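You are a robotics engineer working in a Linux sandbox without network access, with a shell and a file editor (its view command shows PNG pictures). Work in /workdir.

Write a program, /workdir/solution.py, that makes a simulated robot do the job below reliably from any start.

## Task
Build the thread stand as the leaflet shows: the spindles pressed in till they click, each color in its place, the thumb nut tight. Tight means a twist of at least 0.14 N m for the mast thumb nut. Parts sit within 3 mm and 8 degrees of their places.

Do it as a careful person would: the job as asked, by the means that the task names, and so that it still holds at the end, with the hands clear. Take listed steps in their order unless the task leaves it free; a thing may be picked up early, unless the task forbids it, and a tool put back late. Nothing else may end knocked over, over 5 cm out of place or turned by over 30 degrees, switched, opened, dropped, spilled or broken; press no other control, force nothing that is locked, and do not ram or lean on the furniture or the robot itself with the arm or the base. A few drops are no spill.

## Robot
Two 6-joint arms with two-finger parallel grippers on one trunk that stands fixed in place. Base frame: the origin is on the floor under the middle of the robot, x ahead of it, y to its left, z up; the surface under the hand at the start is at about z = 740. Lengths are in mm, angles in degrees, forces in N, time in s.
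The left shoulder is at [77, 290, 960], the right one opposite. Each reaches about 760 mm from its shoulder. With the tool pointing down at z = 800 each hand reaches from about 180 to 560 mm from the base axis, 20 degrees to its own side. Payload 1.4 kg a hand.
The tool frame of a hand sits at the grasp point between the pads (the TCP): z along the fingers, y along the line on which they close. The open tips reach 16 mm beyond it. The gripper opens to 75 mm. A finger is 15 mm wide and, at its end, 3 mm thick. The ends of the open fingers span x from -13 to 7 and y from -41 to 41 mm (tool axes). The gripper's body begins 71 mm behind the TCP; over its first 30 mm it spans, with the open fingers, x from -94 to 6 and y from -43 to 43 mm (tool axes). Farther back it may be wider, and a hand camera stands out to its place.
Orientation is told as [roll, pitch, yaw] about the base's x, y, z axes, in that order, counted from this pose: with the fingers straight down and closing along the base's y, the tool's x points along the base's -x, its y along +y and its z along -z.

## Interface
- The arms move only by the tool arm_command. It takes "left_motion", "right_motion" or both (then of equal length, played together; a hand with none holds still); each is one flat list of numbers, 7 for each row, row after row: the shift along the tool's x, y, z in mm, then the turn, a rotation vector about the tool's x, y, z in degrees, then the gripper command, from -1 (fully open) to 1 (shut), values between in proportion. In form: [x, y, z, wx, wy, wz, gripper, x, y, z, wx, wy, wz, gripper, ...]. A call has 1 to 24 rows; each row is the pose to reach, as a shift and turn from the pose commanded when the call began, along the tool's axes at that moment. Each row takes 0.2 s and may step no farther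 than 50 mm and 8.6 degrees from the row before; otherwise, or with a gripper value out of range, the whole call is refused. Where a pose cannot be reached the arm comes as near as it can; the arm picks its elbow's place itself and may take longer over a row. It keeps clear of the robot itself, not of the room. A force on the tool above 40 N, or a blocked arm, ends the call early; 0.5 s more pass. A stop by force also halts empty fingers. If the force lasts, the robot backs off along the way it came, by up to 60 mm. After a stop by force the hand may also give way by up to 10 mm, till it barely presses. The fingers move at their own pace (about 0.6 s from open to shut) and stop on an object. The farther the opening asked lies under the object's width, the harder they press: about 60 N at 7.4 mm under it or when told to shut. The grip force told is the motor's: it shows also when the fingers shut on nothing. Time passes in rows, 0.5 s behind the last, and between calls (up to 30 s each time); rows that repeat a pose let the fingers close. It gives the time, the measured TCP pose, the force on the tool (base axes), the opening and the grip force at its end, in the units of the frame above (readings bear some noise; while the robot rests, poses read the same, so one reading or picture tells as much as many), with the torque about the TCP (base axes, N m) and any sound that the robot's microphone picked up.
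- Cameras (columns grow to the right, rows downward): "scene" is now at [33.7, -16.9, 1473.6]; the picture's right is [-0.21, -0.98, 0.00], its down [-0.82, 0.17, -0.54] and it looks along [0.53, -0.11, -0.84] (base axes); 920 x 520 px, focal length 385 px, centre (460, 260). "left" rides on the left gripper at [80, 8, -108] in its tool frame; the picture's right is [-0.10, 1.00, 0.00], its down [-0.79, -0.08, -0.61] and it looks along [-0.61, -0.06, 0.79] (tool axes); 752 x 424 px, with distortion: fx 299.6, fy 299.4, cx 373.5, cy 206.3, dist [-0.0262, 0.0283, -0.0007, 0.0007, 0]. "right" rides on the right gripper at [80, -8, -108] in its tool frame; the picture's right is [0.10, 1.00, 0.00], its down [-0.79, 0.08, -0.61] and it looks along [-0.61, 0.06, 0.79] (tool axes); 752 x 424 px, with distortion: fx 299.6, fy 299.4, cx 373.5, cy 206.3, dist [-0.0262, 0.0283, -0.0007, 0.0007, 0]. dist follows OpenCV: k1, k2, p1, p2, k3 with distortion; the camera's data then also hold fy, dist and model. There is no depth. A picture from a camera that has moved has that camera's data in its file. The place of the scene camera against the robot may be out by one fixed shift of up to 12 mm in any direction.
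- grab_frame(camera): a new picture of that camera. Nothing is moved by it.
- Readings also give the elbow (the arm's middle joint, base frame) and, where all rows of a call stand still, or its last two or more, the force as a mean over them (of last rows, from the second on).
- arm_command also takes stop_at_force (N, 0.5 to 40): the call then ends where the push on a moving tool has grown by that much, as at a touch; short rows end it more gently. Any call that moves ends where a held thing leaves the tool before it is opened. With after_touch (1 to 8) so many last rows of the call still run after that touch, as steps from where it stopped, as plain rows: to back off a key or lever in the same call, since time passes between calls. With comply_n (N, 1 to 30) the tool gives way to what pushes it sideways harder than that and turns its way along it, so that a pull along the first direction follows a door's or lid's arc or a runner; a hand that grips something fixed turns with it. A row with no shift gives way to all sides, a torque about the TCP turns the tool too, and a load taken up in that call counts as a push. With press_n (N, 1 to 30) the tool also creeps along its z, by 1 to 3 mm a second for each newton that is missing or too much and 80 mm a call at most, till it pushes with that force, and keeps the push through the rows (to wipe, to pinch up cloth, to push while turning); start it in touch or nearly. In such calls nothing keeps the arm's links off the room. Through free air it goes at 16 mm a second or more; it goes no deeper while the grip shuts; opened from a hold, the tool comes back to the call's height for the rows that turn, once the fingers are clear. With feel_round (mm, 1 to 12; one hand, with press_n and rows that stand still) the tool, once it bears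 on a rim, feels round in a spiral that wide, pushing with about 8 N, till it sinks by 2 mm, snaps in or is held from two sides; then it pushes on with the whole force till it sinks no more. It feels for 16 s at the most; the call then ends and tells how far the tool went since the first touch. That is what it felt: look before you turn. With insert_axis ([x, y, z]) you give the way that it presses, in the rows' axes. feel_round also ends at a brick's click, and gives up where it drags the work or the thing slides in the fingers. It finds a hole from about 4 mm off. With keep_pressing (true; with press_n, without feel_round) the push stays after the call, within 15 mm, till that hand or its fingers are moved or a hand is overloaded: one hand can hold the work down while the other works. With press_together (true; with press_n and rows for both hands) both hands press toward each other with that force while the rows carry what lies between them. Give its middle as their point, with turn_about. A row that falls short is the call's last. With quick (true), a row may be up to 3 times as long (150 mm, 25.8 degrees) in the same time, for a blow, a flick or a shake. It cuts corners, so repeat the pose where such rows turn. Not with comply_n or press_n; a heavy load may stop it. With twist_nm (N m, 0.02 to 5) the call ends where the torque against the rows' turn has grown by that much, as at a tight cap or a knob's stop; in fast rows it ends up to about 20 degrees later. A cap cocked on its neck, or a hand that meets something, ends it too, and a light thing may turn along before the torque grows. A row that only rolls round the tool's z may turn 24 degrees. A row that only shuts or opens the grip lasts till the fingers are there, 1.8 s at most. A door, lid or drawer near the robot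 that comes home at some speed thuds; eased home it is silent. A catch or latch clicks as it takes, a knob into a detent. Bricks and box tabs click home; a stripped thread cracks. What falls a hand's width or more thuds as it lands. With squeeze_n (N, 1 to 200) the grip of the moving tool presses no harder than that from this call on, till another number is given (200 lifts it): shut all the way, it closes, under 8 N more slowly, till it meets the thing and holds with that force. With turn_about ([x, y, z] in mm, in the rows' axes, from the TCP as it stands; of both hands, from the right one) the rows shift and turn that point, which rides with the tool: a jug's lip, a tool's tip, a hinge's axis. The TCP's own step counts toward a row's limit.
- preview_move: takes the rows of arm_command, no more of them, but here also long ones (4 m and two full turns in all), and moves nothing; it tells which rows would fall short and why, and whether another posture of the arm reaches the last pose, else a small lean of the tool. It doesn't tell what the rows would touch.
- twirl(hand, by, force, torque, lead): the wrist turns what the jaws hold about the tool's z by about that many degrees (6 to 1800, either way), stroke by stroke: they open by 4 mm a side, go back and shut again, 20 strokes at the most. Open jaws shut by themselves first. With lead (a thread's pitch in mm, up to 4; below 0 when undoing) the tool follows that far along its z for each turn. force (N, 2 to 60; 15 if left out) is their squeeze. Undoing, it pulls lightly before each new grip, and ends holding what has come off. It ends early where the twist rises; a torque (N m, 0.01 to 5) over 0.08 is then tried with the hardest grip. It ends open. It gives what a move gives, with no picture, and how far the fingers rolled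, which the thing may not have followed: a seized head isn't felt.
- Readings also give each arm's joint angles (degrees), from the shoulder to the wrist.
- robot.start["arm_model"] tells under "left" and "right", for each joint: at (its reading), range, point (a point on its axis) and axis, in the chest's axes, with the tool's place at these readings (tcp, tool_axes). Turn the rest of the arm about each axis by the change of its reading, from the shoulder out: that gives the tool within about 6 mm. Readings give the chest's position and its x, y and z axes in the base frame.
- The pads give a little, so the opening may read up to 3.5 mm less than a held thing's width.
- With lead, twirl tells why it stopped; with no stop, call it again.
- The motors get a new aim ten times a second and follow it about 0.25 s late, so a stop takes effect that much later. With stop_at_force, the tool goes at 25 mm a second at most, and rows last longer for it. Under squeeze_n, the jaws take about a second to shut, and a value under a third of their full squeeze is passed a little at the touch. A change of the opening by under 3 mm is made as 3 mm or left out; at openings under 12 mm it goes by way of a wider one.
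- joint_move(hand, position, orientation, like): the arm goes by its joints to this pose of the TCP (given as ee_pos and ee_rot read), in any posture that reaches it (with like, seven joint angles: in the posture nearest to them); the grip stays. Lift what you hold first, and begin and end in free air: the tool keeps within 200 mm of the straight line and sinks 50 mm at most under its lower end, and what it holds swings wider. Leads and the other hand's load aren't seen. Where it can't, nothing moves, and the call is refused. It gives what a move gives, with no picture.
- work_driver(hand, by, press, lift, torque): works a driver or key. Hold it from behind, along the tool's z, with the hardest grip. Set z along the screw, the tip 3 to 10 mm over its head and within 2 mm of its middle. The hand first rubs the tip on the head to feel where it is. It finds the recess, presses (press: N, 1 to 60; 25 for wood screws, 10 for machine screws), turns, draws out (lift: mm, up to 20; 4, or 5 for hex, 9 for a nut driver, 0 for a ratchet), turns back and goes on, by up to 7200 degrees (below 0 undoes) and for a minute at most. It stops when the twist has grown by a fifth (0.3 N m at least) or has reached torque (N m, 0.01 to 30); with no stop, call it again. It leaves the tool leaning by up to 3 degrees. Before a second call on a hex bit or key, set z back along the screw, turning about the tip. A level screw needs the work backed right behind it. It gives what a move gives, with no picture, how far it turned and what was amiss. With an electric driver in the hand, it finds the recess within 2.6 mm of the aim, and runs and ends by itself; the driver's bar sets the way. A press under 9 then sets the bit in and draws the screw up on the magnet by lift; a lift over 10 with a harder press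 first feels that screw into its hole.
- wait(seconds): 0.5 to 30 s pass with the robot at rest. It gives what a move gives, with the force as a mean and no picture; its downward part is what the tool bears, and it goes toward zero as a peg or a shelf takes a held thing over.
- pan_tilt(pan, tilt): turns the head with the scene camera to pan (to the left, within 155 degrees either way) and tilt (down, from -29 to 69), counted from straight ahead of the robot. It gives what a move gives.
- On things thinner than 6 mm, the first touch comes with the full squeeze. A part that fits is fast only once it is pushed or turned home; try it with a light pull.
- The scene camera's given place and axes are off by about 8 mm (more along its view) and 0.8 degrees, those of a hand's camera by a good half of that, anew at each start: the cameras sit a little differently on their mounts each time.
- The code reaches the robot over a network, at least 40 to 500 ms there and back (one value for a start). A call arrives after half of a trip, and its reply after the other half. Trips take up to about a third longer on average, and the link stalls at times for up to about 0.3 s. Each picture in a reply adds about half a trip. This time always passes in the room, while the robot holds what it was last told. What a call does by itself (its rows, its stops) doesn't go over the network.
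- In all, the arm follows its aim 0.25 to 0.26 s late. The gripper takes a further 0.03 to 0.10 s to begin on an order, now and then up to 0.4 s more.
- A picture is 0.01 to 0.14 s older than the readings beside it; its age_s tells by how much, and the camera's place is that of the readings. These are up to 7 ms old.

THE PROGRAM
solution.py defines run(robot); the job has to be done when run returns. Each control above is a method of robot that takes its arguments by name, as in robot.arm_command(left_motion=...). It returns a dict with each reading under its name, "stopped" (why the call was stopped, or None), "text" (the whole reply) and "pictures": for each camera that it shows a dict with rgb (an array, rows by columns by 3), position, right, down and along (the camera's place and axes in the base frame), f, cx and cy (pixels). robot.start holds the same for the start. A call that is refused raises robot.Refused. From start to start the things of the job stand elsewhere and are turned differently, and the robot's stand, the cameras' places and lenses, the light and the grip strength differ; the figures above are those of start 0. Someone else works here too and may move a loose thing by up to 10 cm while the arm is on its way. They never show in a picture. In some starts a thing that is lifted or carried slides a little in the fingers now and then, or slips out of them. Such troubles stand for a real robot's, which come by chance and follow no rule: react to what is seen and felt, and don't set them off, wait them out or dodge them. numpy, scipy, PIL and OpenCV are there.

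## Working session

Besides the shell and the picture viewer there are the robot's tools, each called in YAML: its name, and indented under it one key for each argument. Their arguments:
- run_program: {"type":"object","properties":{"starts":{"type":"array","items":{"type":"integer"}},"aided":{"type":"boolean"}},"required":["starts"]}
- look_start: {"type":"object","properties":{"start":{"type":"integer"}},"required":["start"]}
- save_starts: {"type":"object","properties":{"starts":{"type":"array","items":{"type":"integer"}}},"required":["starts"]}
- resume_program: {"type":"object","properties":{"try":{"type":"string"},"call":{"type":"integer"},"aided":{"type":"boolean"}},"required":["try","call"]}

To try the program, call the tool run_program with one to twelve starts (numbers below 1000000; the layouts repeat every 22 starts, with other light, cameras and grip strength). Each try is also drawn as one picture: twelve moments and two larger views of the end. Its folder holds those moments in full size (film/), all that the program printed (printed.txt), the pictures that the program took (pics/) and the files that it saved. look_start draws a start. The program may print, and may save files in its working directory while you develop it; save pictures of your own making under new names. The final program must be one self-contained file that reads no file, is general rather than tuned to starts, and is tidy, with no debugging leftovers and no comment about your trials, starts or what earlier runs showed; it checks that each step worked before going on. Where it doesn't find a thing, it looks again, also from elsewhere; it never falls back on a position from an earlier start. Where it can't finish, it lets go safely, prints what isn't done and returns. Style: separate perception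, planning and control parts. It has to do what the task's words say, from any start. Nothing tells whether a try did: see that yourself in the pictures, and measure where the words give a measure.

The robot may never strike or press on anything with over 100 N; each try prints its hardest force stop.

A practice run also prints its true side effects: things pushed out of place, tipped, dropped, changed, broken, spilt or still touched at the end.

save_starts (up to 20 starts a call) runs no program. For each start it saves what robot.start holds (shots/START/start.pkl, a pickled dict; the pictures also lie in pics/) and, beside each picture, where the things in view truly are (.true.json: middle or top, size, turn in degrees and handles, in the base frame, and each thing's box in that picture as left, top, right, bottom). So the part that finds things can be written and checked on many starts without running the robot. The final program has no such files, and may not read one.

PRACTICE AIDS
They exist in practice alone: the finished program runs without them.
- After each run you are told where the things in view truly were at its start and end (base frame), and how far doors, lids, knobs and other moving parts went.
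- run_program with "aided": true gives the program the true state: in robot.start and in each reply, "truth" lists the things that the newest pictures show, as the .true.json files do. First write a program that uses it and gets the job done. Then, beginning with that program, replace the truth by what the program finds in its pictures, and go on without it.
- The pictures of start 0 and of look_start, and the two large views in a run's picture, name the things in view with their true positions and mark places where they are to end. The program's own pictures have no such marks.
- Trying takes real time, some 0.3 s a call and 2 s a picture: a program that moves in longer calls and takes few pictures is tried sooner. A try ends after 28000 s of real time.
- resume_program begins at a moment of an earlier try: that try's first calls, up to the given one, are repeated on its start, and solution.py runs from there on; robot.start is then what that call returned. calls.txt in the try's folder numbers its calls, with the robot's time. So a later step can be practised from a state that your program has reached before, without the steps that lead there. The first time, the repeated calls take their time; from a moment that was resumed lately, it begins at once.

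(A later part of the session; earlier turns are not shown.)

```bash
cd /workdir && cat src/i_survey.py src/j_sight.py
```

```text
from itertools import permutations
import cv2
import numpy as np
from a_geometry import *
from c_things import *
from d_fitting import *
from e_calibration import *
from f_world import *
from tracing import trace

# ======================================================================== perception: surveying the table

BOARD_HEIGHT = 751.0  # in the robot's frame
ZONE = (-290, 310), (-580, 550)  # the table round the board


def shade(rgb):
    return np.log(rgb + 3).mean(-1)


def tint(rgb):
    return -np.diff(np.log(rgb + 3), axis=-1)


def is_green(rgb):
    red_green, green_blue = np.moveaxis(tint(rgb), -1, 0)
    greenness = green_blue - red_green
    return (greenness - np.median(greenness) > 0.12) & (red_green < -0.04)


def is_wood(rgb):
    tints = tint(rgb)
    return norm(tints - np.median(tints, (0, 1)) - (0.12, 0.28)) < 0.16


def ramp(values, low, high):
    return np.clip((values - low) / (high - low), 0, 1)


def is_tinted(rgb, colour):
    return ramp(norm(tint(rgb) - TINTS[colour]) / {None: 0.17, "purple": 0.35}.get(colour, 0.45), 1.5, 0.7)


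def likeness(part, rgb, ground):
    """How well colours suit the part (0 to 1), given the colour of the ground beside them."""
    darkest, lightest = part.kind.shades
    relative = shade(rgb) - shade(ground)
    in_range = ramp(relative, darkest - 0.2, darkest) * ramp(relative, lightest + 0.3, lightest)
    return is_tinted(rgb, part.colour) * in_range


def disc(radius):
    return cv2.getStructuringElement(cv2.MORPH_ELLIPSE, (2 * int(radius) + 1,) * 2)


def shows_colour(view, part, T):
    """Whether the part's colour can be seen: the bobbin's thread is hidden from near its axis."""
    return part.kind is not BOBBIN or abs(axis_of(T) @ unit(place_of(T) - view.eye)) < 0.87


def colour_match(view, part, T, others):
    """How well the picture has the part's colour where the part would show at T: about 1 if it is there, else 0."""
    nearer = [(shape, where) for shape, where in others
              if norm(apply(where, shape.middle) - view.eye) < norm(place_of(T) - view.eye)]
    free = ~np.any([view.blocked, *(view.silhouette(*other) for other in nearer)], 0)
    shown = view.silhouette(part.shape, T)
    inside, around = free & (shown > 0), free & (cv2.dilate(shown, disc(14)) > cv2.dilate(shown, disc(4)))
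    if inside.sum() < 20 or around.sum() < 20:
        return 0.0
    if part.kind is BOBBIN:
        return is_tinted(view.rgb[inside], "purple").mean() / 0.15
    return likeness(part, view.rgb[inside], np.median(view.rgb[around], 0)).mean() / 0.8


class Snapshot:
    """As much of a view as it takes to tell later what has changed."""

    def __init__(self, view):
        self.rgb, self.blocked = np.uint8(view.rgb), view.blocked


def changes(view, earlier):
    """For each pixel, how surely something else shows there than in an earlier picture from the same place (0 to 1)."""
    now, then = (np.log(cv2.GaussianBlur(np.float32(each.rgb), (0, 0), 0.8) + 10) for each in (view, earlier))
    lighting = cv2.medianBlur(np.uint8(np.clip(128.5 + 200 * (now - then), 0, 255)), 61)
    now -= (np.float32(lighting) - 128) / 200
    excess = [np.maximum(a - cv2.dilate(b, None), cv2.erode(b, None) - a) for a, b in ((now, then), (then, now))]
    return ramp(np.max(excess, (0, 3)), 0.04, 0.14) * ((view.blocked | earlier.blocked) == 0)


def seems_moved(view, part):
    """Whether the head's picture has changed where the part lay."""
    shown = view.silhouette(part.shape, part.T) > view.blocked
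    return part.backdrop is not None and shown.any() and changes(view, part.backdrop)[shown].mean() > 0.25


def patches(mask, count=12):
    """The rows and columns of the largest connected patches."""
    _, labels, stats, _ = cv2.connectedComponentsWithStats(np.uint8(mask))
    return [np.nonzero(labels == i) for i in 1 + np.argsort(-stats[1:, cv2.CC_STAT_AREA])[:count]]


class Map:
    """A picture laid out flat on a level, as if seen from straight above."""

    STEP = 2.0

    def __init__(self, view, xs, ys, level=0.0):
        self.view = view
        mesh = np.meshgrid(np.arange(*xs, self.STEP), np.arange(*ys, self.STEP), level, indexing="ij")
        self.points = np.stack(mesh, -1)[:, :, 0]
        self.pixels = view.project(self.points).astype(np.float32)
        self.rgb = self.warp(cv2.GaussianBlur(view.rgb, (0, 0), 0.6))

    def warp(self, image):
        return cv2.remap(np.float32(image), self.pixels, None, cv2.INTER_LINEAR)

    def plates(self, has_colour, length, width):
        """The poses of patches of about this size, with y along their length."""
        for patch in patches(cv2.morphologyEx(np.uint8(has_colour(self.rgb)), cv2.MORPH_OPEN, disc(width / 70))):
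            middle, sides, angle = cv2.minAreaRect(np.float32(self.points[patch][:, :2]))
            if 0.65 < max(sides) / length < 1.3 and 0.5 < min(sides) / width < 1.5:
                yield pose(turn_about(Z, (angle + 90 * (sides[0] > sides[1]) + 90) % 180 - 90), (*middle, 0))


class Survey(Map):
    """A map of what stands out from the bare table, board and base and, given an earlier picture, is new since."""

    def __init__(self, view, world, earlier=None):
        super().__init__(view, *ZONE)
        self.world, self.ground = world, np.zeros_like(self.rgb)
        edge, seen = BOARD_PLAN.distance(self.points), self.warp(view.blocked == 0) > 0.99
        base = self.warp(view.silhouette(BASE, world.base, grow=1)) > 0
        for region, core in ((edge <= 0, (edge < -4) & ~base), (edge > 0, (edge > 14) & ~base), (base, base)):
            if (core & seen).sum() > 50:
                self.ground[region] = self._typical(core & seen)[region]
        lighter, recoloured = shade(self.rgb) - shade(self.ground), norm(tint(self.rgb) - tint(self.ground))
        contrast = np.hypot(np.where(base, 0, lighter) / 0.22, recoloured / 0.16)
        self.novelty = ramp(contrast, 0.3, 1.0)
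        self.nearness = np.exp(-(edge.clip(0) / 220) ** 2)
        self.counts = seen & ((edge < -3) | (edge > 9) | (lighter > 0) | (contrast > 4))
        self.least_likeness = 0.4 if earlier else 0.0
        if earlier:
            unlikeness = np.hypot(lighter / 0.22, recoloured / 0.16)
            self.novelty = ramp(unlikeness, 0.3, 1.0) * self.warp(changes(view, earlier))
            self.counts = seen

    def _typical(self, mask):
        """The usual colour round each place, by the places in the mask."""
        is_typical = norm(tint(self.rgb) - tint(np.median(self.rgb[mask], 0))) < 0.15
        weights = np.float32(mask & is_typical)[..., None] + 1e-6
        smooth = cv2.blur(self.rgb * weights, (41, 41)) / cv2.blur(weights, (41, 41))[..., None]
        return np.float32(cv2.medianBlur(np.uint8(np.where(weights > 0.5, self.rgb, smooth).clip(0, 255)), 37))

    def clutter(self):
        """Shapes round the large coloured things that lie beside the board."""
        coloured = (norm(tint(self.rgb)) > 0.55) & (BOARD_PLAN.distance(self.points) > 6)
        shapes = []
        for patch in patches(cv2.morphologyEx(np.uint8(coloured), cv2.MORPH_OPEN, disc(17))):
            points = self.view.on_level(self.pixels[patch], TABLE + 20)[:, :2]
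            rim = cv2.approxPolyDP(cv2.convexHull(np.float32(points)), 3, True)[:, 0]
            rings = ((rim, 0), (rim, 20), (rim + 22 * unit(points.mean(0) - rim), 55))
            shapes.append(Shape().hull([(*point, TABLE + z) for ring, z in rings for point in ring]))
        return shapes

    def spots(self, part, count=8):
        """Rough poses at which the part seems to lie among the things that are known, the likeliest first."""
        known = [(RACK, np.eye(4)), (BEARERS, np.eye(4)), *self.world.occluders(part), *self.world.clutter,
                 *self.world.fixtures]
        covered = self.warp(np.any([self.view.silhouette(*thing, grow=1) for thing in known], 0)) > 0
        weights = np.float32(self.counts & ~covered)
        alike = np.maximum(likeness(part, self.rgb, self.ground), self.least_likeness)
        evidence = np.float32(self.novelty * alike * weights)
        rests, scores = part.kind.usual_rests(), []
        for rest in rests:
            inner = self._footprint(part.shape, rest)
            outer = cv2.dilate(inner, disc(9)) - cv2.dilate(inner, disc(3))
            inside, outside = (cv2.filter2D(evidence, -1, kernel)
                               / (cv2.filter2D(weights, -1, kernel) + 0.25 * kernel.sum())
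                               for kernel in (inner, outer))
            scores.append(inside - outside)
        best, which, spots = np.max(scores, 0) * self.nearness, np.argmax(scores, 0), []
        while len(spots) < count and best.max() > 0.08:
            cell = np.unravel_index(best.argmax(), best.shape)
            rest, level = rests[which[cell]], self.world.level_at(self.points[cell])
            middle = self.view.on_level(self.pixels[cell], level + apply(rest, part.shape.middle)[2])
            sharpness, T = self._outlined(part, shifted(rest, (*middle[:2], level)), known)
            spots.append((best[cell] * sharpness, T))
            best[norm(self.points - self.points[cell]) < part.shape.radius / 2 + 18] = 0
        return best_of(spots, count)

    def _footprint(self, shape, T):
        reach = int(shape.radius / self.STEP) + 10
        kernel = np.zeros((2 * reach + 1,) * 2, np.float32)
        for corners in shape.corners:
            cells = np.int32(np.rint(apply(T, corners)[:, 1::-1] / self.STEP + reach))
            cv2.fillConvexPoly(kernel, cv2.convexHull(cells), 1)
        return kernel

    def _outlined(self, part, T, known):
        """How well the part's edges match the picture near T, and the pose at which they do so best."""
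        freedom = Freedom(apply(T, part.shape.middle), scatter((10, 10, 0), 0))
        reach = (6 + part.shape.radius / 4) * self.view.scale(freedom.pivot)
        score, twists = search(self.view, [Body(part.shape, T, freedom)], {}, freedom, reach, known, 1.5)
        return score, displaced(T, [freedom], twists)


def find_board(view):
    """The poses of the robot and of the head's camera in the world's frame, from a picture of that camera; or None."""
    bodies = [Body(BOARD, np.eye(4)), Body(MAST.shape, MAST_ON_BEARERS), Body(BAR.shape, BAR_ON_BEARERS),
              *(Body(SPINDLE.shape, seat) for seat in RACK_SEATS)]
    for plate in Map(view, (200, 900), (-650, 650), BOARD_HEIGHT).plates(is_wood, np.ptp(BOARD_Y), np.ptp(BOARD_X)):
        seen = view.at(inverse(plate @ at(-np.mean(BOARD_X), 0, BOARD_HEIGHT)) @ view.camera)
        seen.freedoms = [Freedom(np.zeros(3), scatter(10, (0.8, 0.8, 1.5)))]
        fit = anchor(seen, bodies, [])
        trace("note", "board", fit.support())
        if fit.support() > 0.4:
            camera = displaced(seen.camera, seen.freedoms, fit.twists)
            R = turn_about(Z, bearing((camera @ inverse(view.camera))[:3, 0]))
            return pose(R, (*(place_of(camera) - R @ view.eye)[:2], -BOARD_HEIGHT)), camera
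    return None


def find_base(view, world):
    """The base's pose by a picture from a camera whose pose is known, however the base was moved; or None."""
    guesses = [world.base] + [shifted(plate, support_level(place_of(plate)) * Z) @ pose(turn_about(Z, angle))
                              for plate in Map(view, *ZONE, 14.0).plates(is_green, 220, 113) for angle in (0, 180)
                              if norm(place_of(plate - world.base)) < 200]
    fits = []
    for guess in guesses:
        for angle in (0, -5, 5):
            freedom = Freedom(place_of(guess), scatter((12, 12, 0), (0, 0, 5)))
            bodies = [Body(BASE, guess, freedom)]
            bodies += [Body(part.shape, guess @ inverse(world.base) @ part.T, freedom) for part in world.seated]
            others = world.occluders(*world.seated)
            start = search(view, bodies, {freedom: np.r_[np.zeros(5), angle]}, freedom,
                           25 * view.scale(freedom.pivot), others)[1]
            fit = Fit([view], bodies, start, others, (3, 2, 1, 0.6), 2.0)
            fits.append((fit.support(), fit.support(), fit.pose(bodies[0])))
    support, T = best_of(fits, 1)[0]
    trace("note", "base", support, difference(T, np.eye(4)))
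    return T if support > 0.5 else None


def read_leaflet(view):
    """The cones' colours from left to right in the leaflet's top view, and a shape round the leaflet; or None."""
    flat = Map(view, (BOARD_X[1], 600), ZONE[1], TABLE)
    for patch in patches(cv2.morphologyEx(np.uint8(is_green(flat.rgb)), cv2.MORPH_CLOSE, disc(2)), 4):
        (near, right), (far, left) = np.percentile(flat.points[patch][:, :2], (1, 99), axis=0)
        if not (90 < left - right < 220 and far - near > 40):
            continue
        along, across = (flat.points[..., 0] - near) / (far - near), (left - flat.points[..., 1]) / (left - right)
        thirds = [tint(flat.rgb[(np.abs(along - 0.27) < 0.23) & (np.abs(across - middle) < 0.11)])
                  for middle in (0.17, 0.5, 0.83)]
        scores = [(sum(np.percentile(third @ unit(TINTS[colour]), 85) for third, colour in zip(thirds, order)), order)
                  for order in permutations(COLOURS)]
        (runner_up, _), (best, order) = sorted(scores)[-2:]
        trace("note", "leaflet", order, best, runner_up, near, left)
        if best > runner_up + 0.25:
            sheet = [(near + x, y, TABLE + z) for x, z in ((-29, 0), (60, 300), (140, 0))
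                     for y in (right - 50, left + 270)]
            return order, Shape().hull(sheet)
    return None
import numpy as np
from a_geometry import *
from c_things import *
from d_fitting import *
from e_calibration import *
from f_world import *
from i_survey import *
from tracing import trace

# ======================================================================== perception: the parts in the hands' cameras

FOUND = 0.33  # the least share of a part's edges that must show where they should
BLURS = (4, 2, 1.2, 0.8)


def likeliest(view, starts, reach, others, count):
    """The bodies and their twists that match the picture best when slid by up to reach mm."""
    scored = []
    for body, twists in starts:
        freedom = body.freedoms[0]
        score, twists = search(view, [body], twists, freedom, reach * view.scale(freedom.pivot), others)
        scored.append((score, body, twists))
    return best_of(scored, count)


class Sighting:
    """Pictures from the arms' cameras, placed by the board, the base and what sits on it. Parts can be fitted in."""

    def __init__(self, world, *arms):
        self.world, self.views, self.hands, self.twists = world, [], {}, {}
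        self.base = Body(BASE, world.base, Freedom(place_of(world.base), world.base_covariance))
        self.parts = {}
        for part in world.seated:
            self.parts[part] = self.seated_body(part, part.place, part.kind.slack)
        self.landmarks = [Body(BOARD, np.eye(4)), self.base, *self.parts.values()]
        for arm in arms:
< truncated lines 300-313 >
...)
        view.occluders = self.world.grippers(arm)
        fit = self._anchor(arm, view)
        if fit.support() < 0.4 and len(fit.matches()) > 150:
            arm.calibration.loosen(3)
            fit = self._anchor(arm, view)
        holds = fit.support() > 0.3 and len(fit.matches()) > 50
        view.ignored = [body for body in self.landmarks if not holds or fit.support(body) < 0.25]
        if holds:
            self.twists = {**self.twists, **fit.twists}
        self.views.append(view)
        trace("anchor", self, arm, view, fit)

    def _anchor(self, arm, view):
        self.hands[arm] = Freedom(place_of(arm.tool), arm.calibration.spread())
        view.freedoms = [self.hands[arm]]
        skews = [{self.parts[bar].freedoms[0]: np.r_[0, 0, 0, 0, 0, angle]} for bar in self.world.bars
                 for angle in (-4, -2, 2, 4)]
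        laid_out = [part for part in self.world.placed(*self.world.seated) if part.doubt <= 1]
        bodies = self.landmarks + [Body(part.shape, part.T) for part in laid_out]
        return anchor(view, bodies, self.world.occluders(*self.world.seated, *laid_out), skews)

    def _others(self, part):
        landmarks = [(body.shape, displaced(body.T, body.freedoms, self.twists)) for body in self.landmarks]
        return self.world.occluders(part, *self.parts) + landmarks

    def find(self, part, guesses, reach, trials=2):
        """Fits the part in, if a view shows it within reach mm of one of the guesses (a body and its twist)."""
        others = self._others(part)
        starts = [(body, {**self.twists, body.freedoms[0]: twist}) for body, twist in guesses]
        for view in self.views:
            body, fit = max(((body, Fit([view], [body], twists, others, BLURS, 2.0, only=body.freedoms[:1]))
                             for body, twists in [starts[0], *likeliest(view, starts, reach, others, trials)]),
                            key=lambda pair: pair[1].merit)
            trace("find", self, part, body, fit)
            if fit.support() > FOUND:
                self.parts[part], self.twists = body, fit.twists
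                return True
        return False

    def fit(self, twists):
        return Fit(self.views, self.bodies, twists, self.world.occluders(*self.parts), (*BLURS, 0.6), 2.5)

    def conclude(self):
        """Fits everything together, and updates the world and the arms' calibration by it."""
        world, fit = self.world, self.fit(self.twists)
        world.base, world.base_covariance = fit.pose(self.base), fit.covariance(self.base.freedoms[0])
        for part, body in self.parts.items():
            part.T = fit.pose(body)
        for bar in world.bars:
            bar.place.offset = pose(turn_about(Z, world.skew_of(bar)), place_of(bar.place.offset))
        for arm, freedom in self.hands.items():
            if arm.held in self.parts:
                arm.in_hand = inverse(nudged(arm.tool, fit.twists.get(freedom, np.zeros(6)))) @ arm.held.T
            arm.calibration.learn(fit.twists.get(freedom, np.zeros(6)), fit.covariance(freedom))
            arm.update()
        trace("conclude", self, fit)
        return fit


class HeldSighting(Sighting):
    """Pictures of the part in an arm's hand: from that hand's camera, and then from the other's.

    sights are the lines of sight along which both the part and the stand show.
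    """

    def __init__(self, world, arm):
        super().__init__(world, arm)
        self.arm, self.part, self.sights = arm, arm.held, []
        pivot, axes, wobble = place_of(arm.tool), axes_of(arm.tool), self.part.kind.wobble
        body = self._body(arm.tool @ arm.as_gripped, (1.5, 0.6, 1.5), (wobble, 5, wobble))
        known, closing = twist_about(pivot, self.part.T, body.T), axes[:, 1]
        self.turns = [np.r_[0, 0, 0, closing * angle] for angle in sorted(steps(16, 4), key=abs)]
        self.has_moved = not self.find(self.part, [(body, known + each) for each in self.turns], 8)
        if self.has_moved:
            down = unit(closing * closing[2] - Z)
            poses = [pivoted(shifted(self.part.T, drop * down), turn_about(closing, angle), pivot)
                     for drop in (0, 10, 20) for angle in sorted(steps(48, 6), key=abs)]
            guesses = [(self._body(T, (4, 1, 4), (2 * wobble, 5, 2 * wobble)), np.zeros(6)) for T in poses]
            if not self.find(self.part, guesses, 10, 5):
                raise Mishap(f"the {self.part.name} doesn't show in the hand")
        self.body = self.parts[self.part]

    def _body(self, T, shift, angle):
        tool = self.arm.tool
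        slide = Freedom(place_of(tool), scatter(shift, angle, axes_of(tool)))
        return Body(self.part.shape, T, slide, self.hands[self.arm])

    def conclude(self):
        """Also notes if a part that could be stood up and taken anew has slid far in the fingers."""
        arm, fit = self.arm, super().conclude()
        arm.has_slid |= self.part.kind.stands and norm(place_of(inverse(arm.in_hand) - inverse(arm.as_gripped))) > 10
        if self.has_moved:
            arm.as_gripped = arm.in_hand
        return fit

    def add_side_view(self, helper):
        self.add(helper)
        view, fit, slide = self.views[-1], self.fit(self.twists), self.body.freedoms[0]
        if not self.sights or fit.support(self.body, view) < 0.4:
            spread = np.sqrt(self.hands[self.arm].covariance[:3, :3].max())
            reach, others = 3 * max(spread, 3) * view.scale(self.part.middle), self._others(self.part)
            starts = [{**self.twists, slide: self.twists[slide] + each} for each in self.turns]
            scored = [search(view, [self.body], start, self.hands[self.arm], reach, others) for start in starts]
            fit = max([fit, *map(self.fit, best_of(scored, 2))], key=lambda fit: fit.merit)
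        self.twists = fit.twists
        self.sights = [place_of(self.part.T) - view.eye for view in self.views if fit.support(self.body, view) > 0.25
                       and len(fit.matches(view=view)) > len(fit.matches(self.body, view)) + 60]

    @property
    def doubt(self):
        """Within about how many mm the part's place over the stand is known."""
        information = np.eye(3) / 3 ** 2
        for sight in self.sights:
            information += (np.eye(3) - np.outer(unit(sight), unit(sight))) * (600 / norm(sight)) ** 2
        return np.sqrt(np.linalg.eigvalsh(np.linalg.inv(information)[:2, :2]).max())


def lying_body(shape, T, level, doubt, turn_doubt):
    spreads = ((doubt, doubt, 0.4), (0.2, 0.2, turn_doubt)) if level else ((doubt, doubt, 2.0), turn_doubt + 2)
    return Body(shape, T, Freedom(apply(T, shape.middle), scatter(*spreads)))


def attitudes(world, part):
    """The poses in which a part that was spotted may lie, in groups; each after whether it is level."""
    kind, middle = part.kind, part.middle
    ground = (*middle[:2], world.level_at(middle))
    ring = middle + 0.7 * part.shape.radius * heading(np.arange(8) * 45)
    low = (*middle[:2], min(world.level_at(point) for point in ring))
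    groups = [(part.level, [part.T])]
    if min(kind.rests):
        flat = min(kind.rests)
        for turns in bearing(axis_of(part.T)) + (steps(88, 4) if kind is SPINDLE else steps(12, 3)) + [[0], [180]]:
            groups.append((True, [kind.resting(ground, flat, azimuth) for azimuth in turns]))
            groups += [(False, [kind.resting(low, flat + slope, azimuth) for azimuth in turns])
                       for slope in (-25, -10, 10, 25)]
    elif not kind.round:
        for turns in bearing(part.T[:3, 1]) + steps(12, 4) + [[-90], [90]]:
            groups += [(True, [kind.resting(ground, tilt, azimuth) for azimuth in turns]) for tilt in (0, 90, 180)]
            groups += [(False, [kind.lying(low, R @ turn_about(Y, flip)) for R in turn_about(Z, turns) @ turn(slope)])
                       for flip in (0, 180) for slope in 14 * heading(np.arange(4) * 90)]
    else:
        groups += [(True, [kind.resting(ground, tilt, 0)]) for tilt in ((0,) if kind is BOBBIN else (0, 180))]
        for half in (0, 180):
            turns = range(half, half + 180, 8)
            groups.append((True, [kind.resting(ground, max(kind.rests), azimuth) for azimuth in turns]))
            for tilt in range(16, 90 if kind is BOBBIN else 130, 16):
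                turns = np.arange(half, half + 180, 16 / np.sin(np.radians(tilt)))
                groups.append((False, [kind.resting(low, tilt, azimuth) for azimuth in turns]))
    return groups


class Candidate:
    """A way in which a spotted part may lie, fitted to all the pictures of it."""

    def __init__(self, world, part, views, body, twists, is_level):
        others = world.occluders(part) + [(BASE, world.base)]
        fit = Fit(views, [body], twists, others, BLURS, 2.0)
        self.body, self.twists, self.is_level, self.T = body, fit.twists, is_level, fit.pose(body)
        self.middle, self.supports = apply(self.T, part.shape.middle), [fit.support(view=view) for view in views]
        self.is_missed = any(len(fit.matches(view=view)) > 50 and fit.support(view=view) < 0.15 for view in views)
        solids = [(BASE, world.base), *world.clutter,
                  *((other.shape, other.T) for other in world.placed(part) if other.doubt <= 2)]
        has_room = min(shape.distance(apply(inverse(T), self.middle)) for shape, T in solids) > 2
        self.colours = [colour_match(view.at(displaced(view.camera, view.freedoms, fit.twists)), part, self.T, others)
                        for view in views if shows_colour(view, part, self.T)]
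        is_plausible = has_room and max(self.colours, default=1) > 0.4
        stray = norm(self.middle - part.middle) / (35 + part.shape.radius / 2)
        weight = (1.15 if is_level else 1) * np.exp(-stray ** 2)
        self.evidence = is_plausible * weight * max((fit.matches() - 0.2).sum() - 0.3 * fit.values @ fit.values, 0)


class Recognition:
    """Finds out how a part that was only spotted lies, by pictures from more and more sides."""

    def __init__(self, world, part):
        self.world, self.part, self.views, self.candidates = world, part, [], []

    def add(self, view):
        world, part = self.world, self.part
        others = world.occluders(part) + [(BASE, world.base)]
        starts = [(candidate.body, candidate.twists, candidate.is_level) for candidate in self.candidates[:8]]
        for is_level, poses in attitudes(world, part):
            spreads = scatter((12, 12, 0.6), (0.3, 0.3, 5)) if is_level else scatter((12, 12, 4), 8)
            guesses = [(Body(part.shape, T, Freedom(apply(T, part.shape.middle), spreads)), {}) for T in poses]
            (body, twists), = likeliest(view, guesses, 10 + part.shape.radius / 2, others, 1)
            starts.append((body, Fit([view], [body], twists, others, BLURS, 2.0, only=body.freedoms).twists, is_level))
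        self.views.append(view)
        self.candidates = sorted((Candidate(world, part, self.views, *start) for start in starts),
                                 key=lambda each: -each.evidence)
        trace("recognise", self)

    @property
    def best(self):
        return self.candidates[0]

    @property
    def lead(self):
        """By what share the best candidate is ahead of those that truly differ from it."""
        best, widest = self.best, 160 if self.part.kind is BOBBIN else 181
        rivals = [each.evidence for each in self.candidates
                  if 20 < angle_between(axis_of(each.T), axis_of(best.T)) < widest
                  or norm(each.middle - best.middle) > 8]
        return (best.evidence - max(rivals, default=0)) / max(best.evidence, 1)

    @property
    def is_sure(self):
        best = self.best
        is_slender = self.part.shape.radius > 40  # any long edge in the room matches much of such a part
        needed = max(len(self.views) * (30 if is_slender or self.lead > 0.45 else 47), 52)
        if best.is_missed or not best.colours or best.evidence < needed:
            return False
        if len(self.views) == 1:
            return best.is_level and best.supports[0] > 0.48 and self.lead > 0.2
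        support = sorted(best.supports)[-2]
        least_lead = 0.27 if is_slender and support < 0.52 else 0.08 if len(self.views) == 2 else 0.02
        return support > 0.38 and self.lead > least_lead

    @property
    def is_hopeless(self):
        return not self.best.evidence or max(self.best.supports) < 0.2 + 0.1 * len(self.views)


def placed_view(world, arm):
    """A new picture from the arm's camera, at its true pose as far as that can be told."""
    sighting = Sighting(world, arm)
    sighting.conclude()
    view = sighting.views[0].at(arm.tool @ arm.mount)
    view.freedoms = [Freedom(place_of(arm.tool), arm.calibration.spread())]
    return view


def see_lying(world, arm, part):
    """Corrects the pose of a loose part by a new picture. Tells whether it is still there."""
    sighting = Sighting(world, arm)
    body = lying_body(part.shape, part.T, part.level, part.doubt + 1, 2)
    found = sighting.find(part, [(body, np.zeros(6))], part.doubt + 8)
    sighting.conclude()
    if found:
        part.doubt = 2.0
    return found


def see_held(world, arm):
    """Corrects how the part lies in the arm's hand."""
    HeldSighting(world, arm).conclude()


def sits_in_place(world, arms, part, place):
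    """Whether the part shows in its place about as well as anywhere above it. Where it shows, its pose is corrected."""
    sighting = Sighting(world, *arms)
    loose, home = (sighting.seated_body(part, place, slack) for slack in (((2, 2, 8), 3), ((0.7, 0.7, 0.7), 2)))
    guesses = [(loose, np.r_[0, 0, height, 0, 0, 0]) for height in np.arange(0, part.kind.entry + 1, 4)]
    if not sighting.find(part, guesses, 3):
        return False
    fit = sighting.conclude()
    part.level, part.doubt = False, 2.0
    others = world.occluders(part) + [(BASE, world.base)]
    at_home = Fit(sighting.views, [home], fit.twists, others, BLURS[1:], 2.5, only=home.freedoms[:1])
    miss = difference(part.T, world.pose_of(place))
    trace("note", "seated", part.name, miss, fit.support(loose), at_home.support(), difference(at_home.pose(home), world.pose_of(place)))
    is_down = abs(miss[2]) < 2 or at_home.support() > fit.support(loose) - 0.06
    return is_down and norm(miss[:2]) < 3 and norm(miss[3:5]) < 7


def seen_in_place(world, arm):
    """The seated parts that show in their places in a new picture."""
    sighting = Sighting(world, arm)
    fit = sighting.conclude()
    trace("note", "shown", [(part.name, round(fit.support(body), 2)) for part, body in sighting.parts.items()])
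    return [part for part, body in sighting.parts.items() if fit.support(body) > 0.25]


def see_stand(world, arm, part=None):
    """Updates the arm's calibration and the stand's pose. Tells whether the seated part, or the base, shows."""
    sighting = Sighting(world, arm)
    return sighting.conclude().support(sighting.parts[part] if part else sighting.base) > FOUND
```

```bash
cd /workdir && cat dev/lg.sh; grep -n -i "mishap\|Trouble" runs/046_start8/log.txt | cut -c1-160; ls runs/046_start8 | head -50
```

```text
#!/bin/bash
# lg.sh [run-glob] [grep -v pattern]
d=$(ls -d /workdir/runs/${1:-*} | tail -1); sed 's/  */ /g; s/\[ /[/g; s/ \]/]/g' $d/log.txt | grep -v "${2:-zzzz}" | cut -c1-${3:-200}
78:#110 MISHAP the mast slipped out of the left hand @ check_hold < play < must_play < close < dropping < travel < carry_over < line_up < enter < put_in < insta
156:#187 MISHAP the mast doesn't show anywhere @ search_for < make_sure_of < bring_within_reach < fetch < install
181:#222 MISHAP the mast lies badly in the hand @ set_down < fetch < install
183:#223 MISHAP the mast lies badly in the hand @ carry_over < line_up < enter < put_in < install
207:#263 MISHAP the mast slipped out of the left hand @ check_hold < play < must_play < close < dropping < travel < carry_over < line_up < enter < put_in < inst
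309:#360 MISHAP the mast doesn't show anywhere @ search_for < make_sure_of < bring_within_reach < fetch < install
417:#461 MISHAP the mast doesn't show anywhere @ search_for < make_sure_of < bring_within_reach < fetch < install
517:#562 MISHAP the mast isn't where it was @ take < fetch < install
537:#580 MISHAP no hand can get at the mast @ make_room < fetch < install
568:#623 MISHAP the mast slipped out of the left hand @ check_hold < play < must_play < close < dropping < travel < carry_over < line_up < enter < put_in < inst
584:#647 MISHAP the mast slipped out of the left hand @ check_hold < play < must_play < close < dropping < travel < carry_over < line_up < enter < put_in < inst
683:#737 MISHAP the mast doesn't show anywhere @ search_for < make_sure_of < bring_within_reach < fetch < install
781:#874 MISHAP the yellow cone slipped out of the right hand @ check_hold < play < must_play < follow < dropping < travel < set_down < move_aside < <genexpr> <
792:#884 MISHAP the mast isn't where it was @ shove < make_room < fetch < install
817:    raise Mishap(f"the {part.name} isn't where it was")
818:f_world.Mishap: the mast isn't where it was
calls.txt
cp_110.pkl
cp_187.pkl
cp_222.pkl
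cp_223.pkl
cp_263.pkl
cp_360.pkl
cp_44.pkl
cp_461.pkl
cp_562.pkl
cp_580.pkl
cp_623.pkl
cp_647.pkl
cp_737.pkl
cp_87.pkl
cp_874.pkl
cp_884.pkl
film
film.png
log.txt
pics
printed.txt
shots.pkl
solution.py
```

```bash
cd /workdir && dev/lg.sh "046_start8" "anchor\|conclude" 220 | awk -F'[# ]' '$2>105 && $2<225' | head -90; cat dev/ov.py | head -50
```

```text
#108 INJECT drop mast [114. 83. 178.]
#110 MISHAP the mast slipped out of the left hand @ check_hold < play < must_play < close < dropping < travel < carry_over < line_up < enter < put_in < install
#113 base 0.7701721809877485 [0.56 -0.07 -0. 0. 0. 0.06]
#114 base 0.7680637210204149 [0.53 -0.1 -0. 0. 0. 0.06]
#115 base 0.7688638856543234 [0.53 -0.08 -0. 0. -0. 0.03]
#115 lookout l cost 1.2 az -12 tilt 30 [155. 101. 64.] legs 1
#118 look 26 l sup 0.64/84 ign 2 tw [-0.3 0.3 0. -0. -0.1 -0.]
#118 recognise mast [26] sup [0.51] lvl False lead 0.24 ev 45 - [210. 81. 7.] err[-19.1 2.7 4.7] tilt 97.6/95
#118 lookout l cost 4.1 az 33 tilt 45 [167. 57. 89.] legs 2
#121 look 27 l sup 0.67/64 ign 2 tw [-0.3 0.8 0.5 -0. -0.1 0.2]
#121 recognise mast [26, 27] sup [0.46 0.53] lvl False lead 0.07 ev 105 - [217. 77. 6.] err[-12.3 -0.5 4.3] tilt 94.1/95
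#121 lookout l cost 4.6 az -57 tilt 45 [172. 150. 47.] legs 2
#124 look 28 l sup 0.48/101 0.68/250 0.42/31 ign 0 tw [-0.3 0.4 0.2 0.1 0.1 0.]
#124 recognise mast [26, 27, 28] sup [0.42 0.65 0.5] lvl False lead 0.12 ev 185 - [211. 81. 4.] err[-18.2 3.4 1.6] tilt 85.2/95
#124 lookout l cost 1.4 az -14 tilt 45 [218. 68. 89.] legs 2
#127 look 29 l sup 0.54/24 ign 3 tw [-0.6 0. -0.5 -0. 0. 0.]
#127 recognise mast [29] sup [0.6] lvl False lead 0.12 ev 38 - [282. 55. 57.] err[52.7 -23.3 54.6] tilt 107.5/95
#127 lookout r cost 5.3 az 64 tilt 60 [204. -74. 97.] legs 1
#130 look 30 r sup 0.71/151 0.76/87 ign 1 tw [-0.9 -0.4 0.3 0. -0.4 0.1]
#130 recognise mast [29, 30] sup [0.3 0.36] lvl False lead 0.19 ev 49 - [274. 57. 10.] err[44.7 -21.1 7.6] tilt 93.1/95
#130 lookout l cost 0.6 az -11 tilt 15 [-107. 168. 76.] legs 2
#133 look 31 l sup 0.74/236 0.78/323 0.50/36 ign 0 tw [0.7 0.5 0.4 0. -0.1 0.2]
#133 recognise mast [31] sup [0.4] lvl True lead 0.00 ev 0 - [-71. 158. -5.] err[-300.9 80.2 -6.9] tilt 90.0/95
#133 lookout r cost 0.6 az 11 tilt 15 [-52. -224. 74.] legs 2
#136 look 32 r sup 0.73/103 0.81/304 ign 1 tw [-0.1 1. 0.1 0.2 0.1 0.1]
#136 recognise mast [32] sup [0.27] lvl True lead 0.00 ev 0 - [-71. -213. -5.] err[-300.2 -290.9 -7.] tilt 90.0/95
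#136 lookout l cost 0.1 az -16 tilt 15 [37. 101. 130.] legs 2
#139 look 33 l sup 0.67/129 0.73/334 0.58/50 ign 0 tw [0.5 0.5 -0.7 0.1 0.1 0.]
#139 lookout l cost 0.2 az -23 tilt 30 [74. 27. 152.] legs 1
#141 look 34 l sup 0.58/113 0.71/122 0.61/67 ign 0 tw [0.4 -0.1 -0.6 -0. 0.1 0.]
#141 lookout l cost 0.1 az -2 tilt 15 [41. 207. 130.] legs 1
#143 look 35 l sup 0.66/120 0.73/240 0.50/21 ign 0 tw [-0.5 -0.6 0.3 0. 0.2 -0.1]
#143 lookout l cost 0.2 az -29 tilt 15 [-67. 43. 130.] legs 1
#145 look 36 l sup 0.77/180 0.76/327 0.56/23 ign 0 tw [0.4 -0.6 -0.2 0. -0.1 -0.1]
#145 lookout r cost 0.6 az 13 tilt 30 [58. -392. 77.] legs 2
#148 look 37 r sup 0.63/81 0.53/14 ign 1 tw [-0.3 1.6 -0.5 0.1 0.1 -0.]
#148 recognise mast [37] sup [0.22] lvl True lead 1.00 ev 4 - [33. -381. -5.] err[-196.8 -459.5 -7.1] tilt 90.0/95
#148 lookout l cost 0.1 az -4 tilt 15 [-150. 201. 165.] legs 1
#150 look 38 l sup 0.77/284 0.70/318 0.55/30 ign 0 tw [0.2 -0.3 0.3 0. 0.2 0.]
#150 lookout l cost 0.5 az -23 tilt 15 [-52. 74. 63.] legs 1
#152 look 39 l sup 0.75/208 0.72/304 0.60/43 ign 0 tw [0.7 0.1 0. -0. -0.1 0.]
#152 recognise mast [39] sup [0.28] lvl True lead 0.00 ev 0 - [-71. 61. -5.] err[-300.4 -17.2 -6.9] tilt 90.0/95
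#152 lookout r cost 0.9 az 55 tilt 15 [-93. -158. 87.] legs 2
#155 look 40 r sup 0.50/17 0.77/282 0.54/25 ign 0 tw [0.8 0.1 0.1 0. -0. -0.1]
#155 recognise mast [40] sup [0.29] lvl False lead 1.00 ev 13 - [-67. -106. 40.] err[-296.7 -183.8 38.5] tilt 65.6/95
#155 lookout r cost 0.1 az 20 tilt 15 [45. -232. 142.] legs 1
#157 look 41 r sup 0.62/128 0.78/349 0.64/52 ign 0 tw [0.3 -0.1 -0.7 -0.1 0.2 -0.1]
#157 lookout l cost 0.5 az -12 tilt 30 [142. 103. 78.] legs 2
#160 look 42 l sup 0.69/92 0.68/29 ign 1 tw [0.1 -0.6 -0.4 0. -0. -0.1]
#160 recognise mast [42] sup [0.17] lvl True lead 0.00 ev 0 - [133. 117. 6.] err[-96.7 38.8 4.] tilt 90.0/95
#160 lookout l cost 0.4 az -60 tilt 15 [-206. 71. 130.] legs 2
#163 look 43 l sup 0.71/111 0.71/330 0.57/32 ign 0 tw [0. -0.1 -0.1 -0. 0. 0.1]
#163 lookout l cost 0.7 az -33 tilt 15 [-54. -0. 63.] legs 1
#165 look 44 l sup 0.68/115 0.78/330 ign 1 tw [0.3 -0.4 0.5 -0. -0. -0.]
#165 recognise mast [44] sup [0.19] lvl True lead 0.00 ev 0 - [-71. -10. -5.] err[-300.3 -87.8 -7.] tilt 90.0/95
#165 lookout l cost 0.1 az 25 tilt 15 [-114. 351. 130.] legs 2
#168 look 45 l sup 0.79/280 0.65/50 ign 1 tw [-0. -0.4 -0.1 -0. -0. -0.]
#168 lookout l cost 0.6 az 10 tilt 15 [-109. 268. 76.] legs 1
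#170 look 46 l sup 0.74/194 0.76/255 ign 1 tw [-0. 0.1 -0.1 -0. -0. 0.]
#170 recognise mast [46] sup [0.39] lvl True lead 0.00 ev 0 - [-72. 232. -5.] err[-301.3 153.5 -6.9] tilt 90.0/95
#170 lookout r cost 0.2 az 50 tilt 15 [-169. -265. 142.] legs 1
#172 look 47 r sup 0.81/133 0.77/240 0.62/27 ign 0 tw [-0.6 -0.5 0.3 0.1 -0. -0.]
#172 lookout l cost 0.7 az -35 tilt 15 [-55. -17. 63.] legs 2
#175 look 48 l sup 0.68/111 0.78/324 ign 1 tw [0.2 0.1 0.2 0. -0. -0.]
#175 recognise mast [48] sup [0.23] lvl True lead 0.00 ev 0 - [-70. -26. -5.] err[-299.1 -103.7 -6.9] tilt 90.0/95
#175 lookout r cost 0.6 az 11 tilt 15 [-61. -228. 74.] legs 2
#178 look 49 r sup 0.73/93 0.79/285 ign 1 tw [0.8 -0. 0.9 0.2 0.1 -0.1]
#178 recognise mast [49] sup [0.31] lvl True lead 0.00 ev 0 - [-71. -254. -5.] err[-300.4 -331.9 -7.] tilt 90.0/95
#178 lookout r cost 0.0 az 0 tilt 15 [-122. -385. 142.] legs 1
#180 look 50 r sup 0.74/163 0.72/236 0.61/39 ign 0 tw [-0.3 0.5 -0.2 0.1 0. 0.1]
#180 lookout l cost 2.4 az -13 tilt 45 [243. 73. 89.] legs 2
#183 look 51 l sup 0.18/2 ign 3 tw [0.1 -0. 0.1 -0. -0. 0.]
#183 recognise mast [51] sup [0.8] lvl False lead 0.22 ev 35 - [315. 108. 47.] err[85.3 30.2 44.7] tilt 109.1/95
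#183 lookout r cost 5.6 az 48 tilt 45 [163. -97. 100.] legs 1
#185 look 52 r sup 0.66/124 0.75/219 ign 1 tw [-0.9 2.3 -0.6 -0. -0. 0.1]
#185 recognise mast [51, 52] sup [0.48 0.31] lvl False lead 0.10 ev 51 - [321. 76. 44.] err[91.6 -2.4 41.8] tilt 107.7/95
#185 lookout l cost 6.9 az -58 tilt 60 [221. 180. 90.] legs 1
#187 look 53 l sup 0.58/80 0.65/145 0.50/41 ign 0 tw [-0.5 -1.6 -0.5 -0. 0.1 -0.2]
#187 recognise mast [51, 52, 53] sup [0.53 0.28 0.08] lvl False lead 0.39 ev 37 - [320. 78. 43.] err[90.5 0.4 40.7] tilt 107.9/95
#187 MISHAP the mast doesn't show anywhere @ search_for < make_sure_of < bring_within_reach < fetch < install
#192 base 0.7685050448005094 [0.54 -0.14 -0. 0. 0. 0.04]
#193 base 0.766799311992955 [0.57 -0.14 -0. 0. 0. 0.04]
#194 base 0.7721537675576586 [0.56 -0.14 0. 0. 0. 0.03]
#194 lookout l cost 1.2 az -12 tilt 30 [155. 101. 64.] legs 1
#197 look 54 l sup 0.64/84 ign 2 tw [-0.7 -0.1 -0.1 0. -0.1 -0.1]
#197 recognise mast [54] sup [0.51] lvl False lead 0.25 ev 45 - [214. 81. 6.] err[-15.7 3.3 4.3] tilt 99.6/95
#197 lookout l cost 4.1 az 33 tilt 45 [167. 57. 89.] legs 2
#200 look 55 l sup 0.66/67 ign 2 tw [0.3 -0. 0.2 -0. -0. -0.]
#200 recognise mast [54, 55] sup [0.35 0.6] lvl False lead 0.25 ev 89 - [201. 83. 6.] err[-28.5 4.5 4.] tilt 86.0/95
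#200 lookout l cost 4.7 az -57 tilt 45 [172. 150. 47.] legs 2
"ov.py run idx cols scale [box]: shots with the fitted items"
import sys;sys.path[:0]=['/workdir/src','/workdir/dev']
from dbg import *
from c_things import *
SH={k.name:k.shape for k in (BOBBIN,NUT,HOLDER,CONE,SPINDLE,MAST,BAR)};SH['base']=BASE
S=pickle.load(open(sys.argv[1]+'/shots.pkl','rb'));idx=eval(sys.argv[2]);cols=int(sys.argv[3]);sc=float(sys.argv[4]);box=eval(sys.argv[5]) if len(sys.argv)>5 else None
ims=[]
for i in idx:
    v=load_view(S[i]);its=[(BOARD,np.eye(4))]+[(SH[n],T) for n,T in S[i]['items']]
    b=box
    if box and len(box)==2: b=around(v,box[0],box[1])
    ims.append(draw(v,its,sc,b,S[i]['cam']!='scene',f"{i} {S[i]['tag']}",its))
mont(ims,cols,'/workdir/v/m.png')
```

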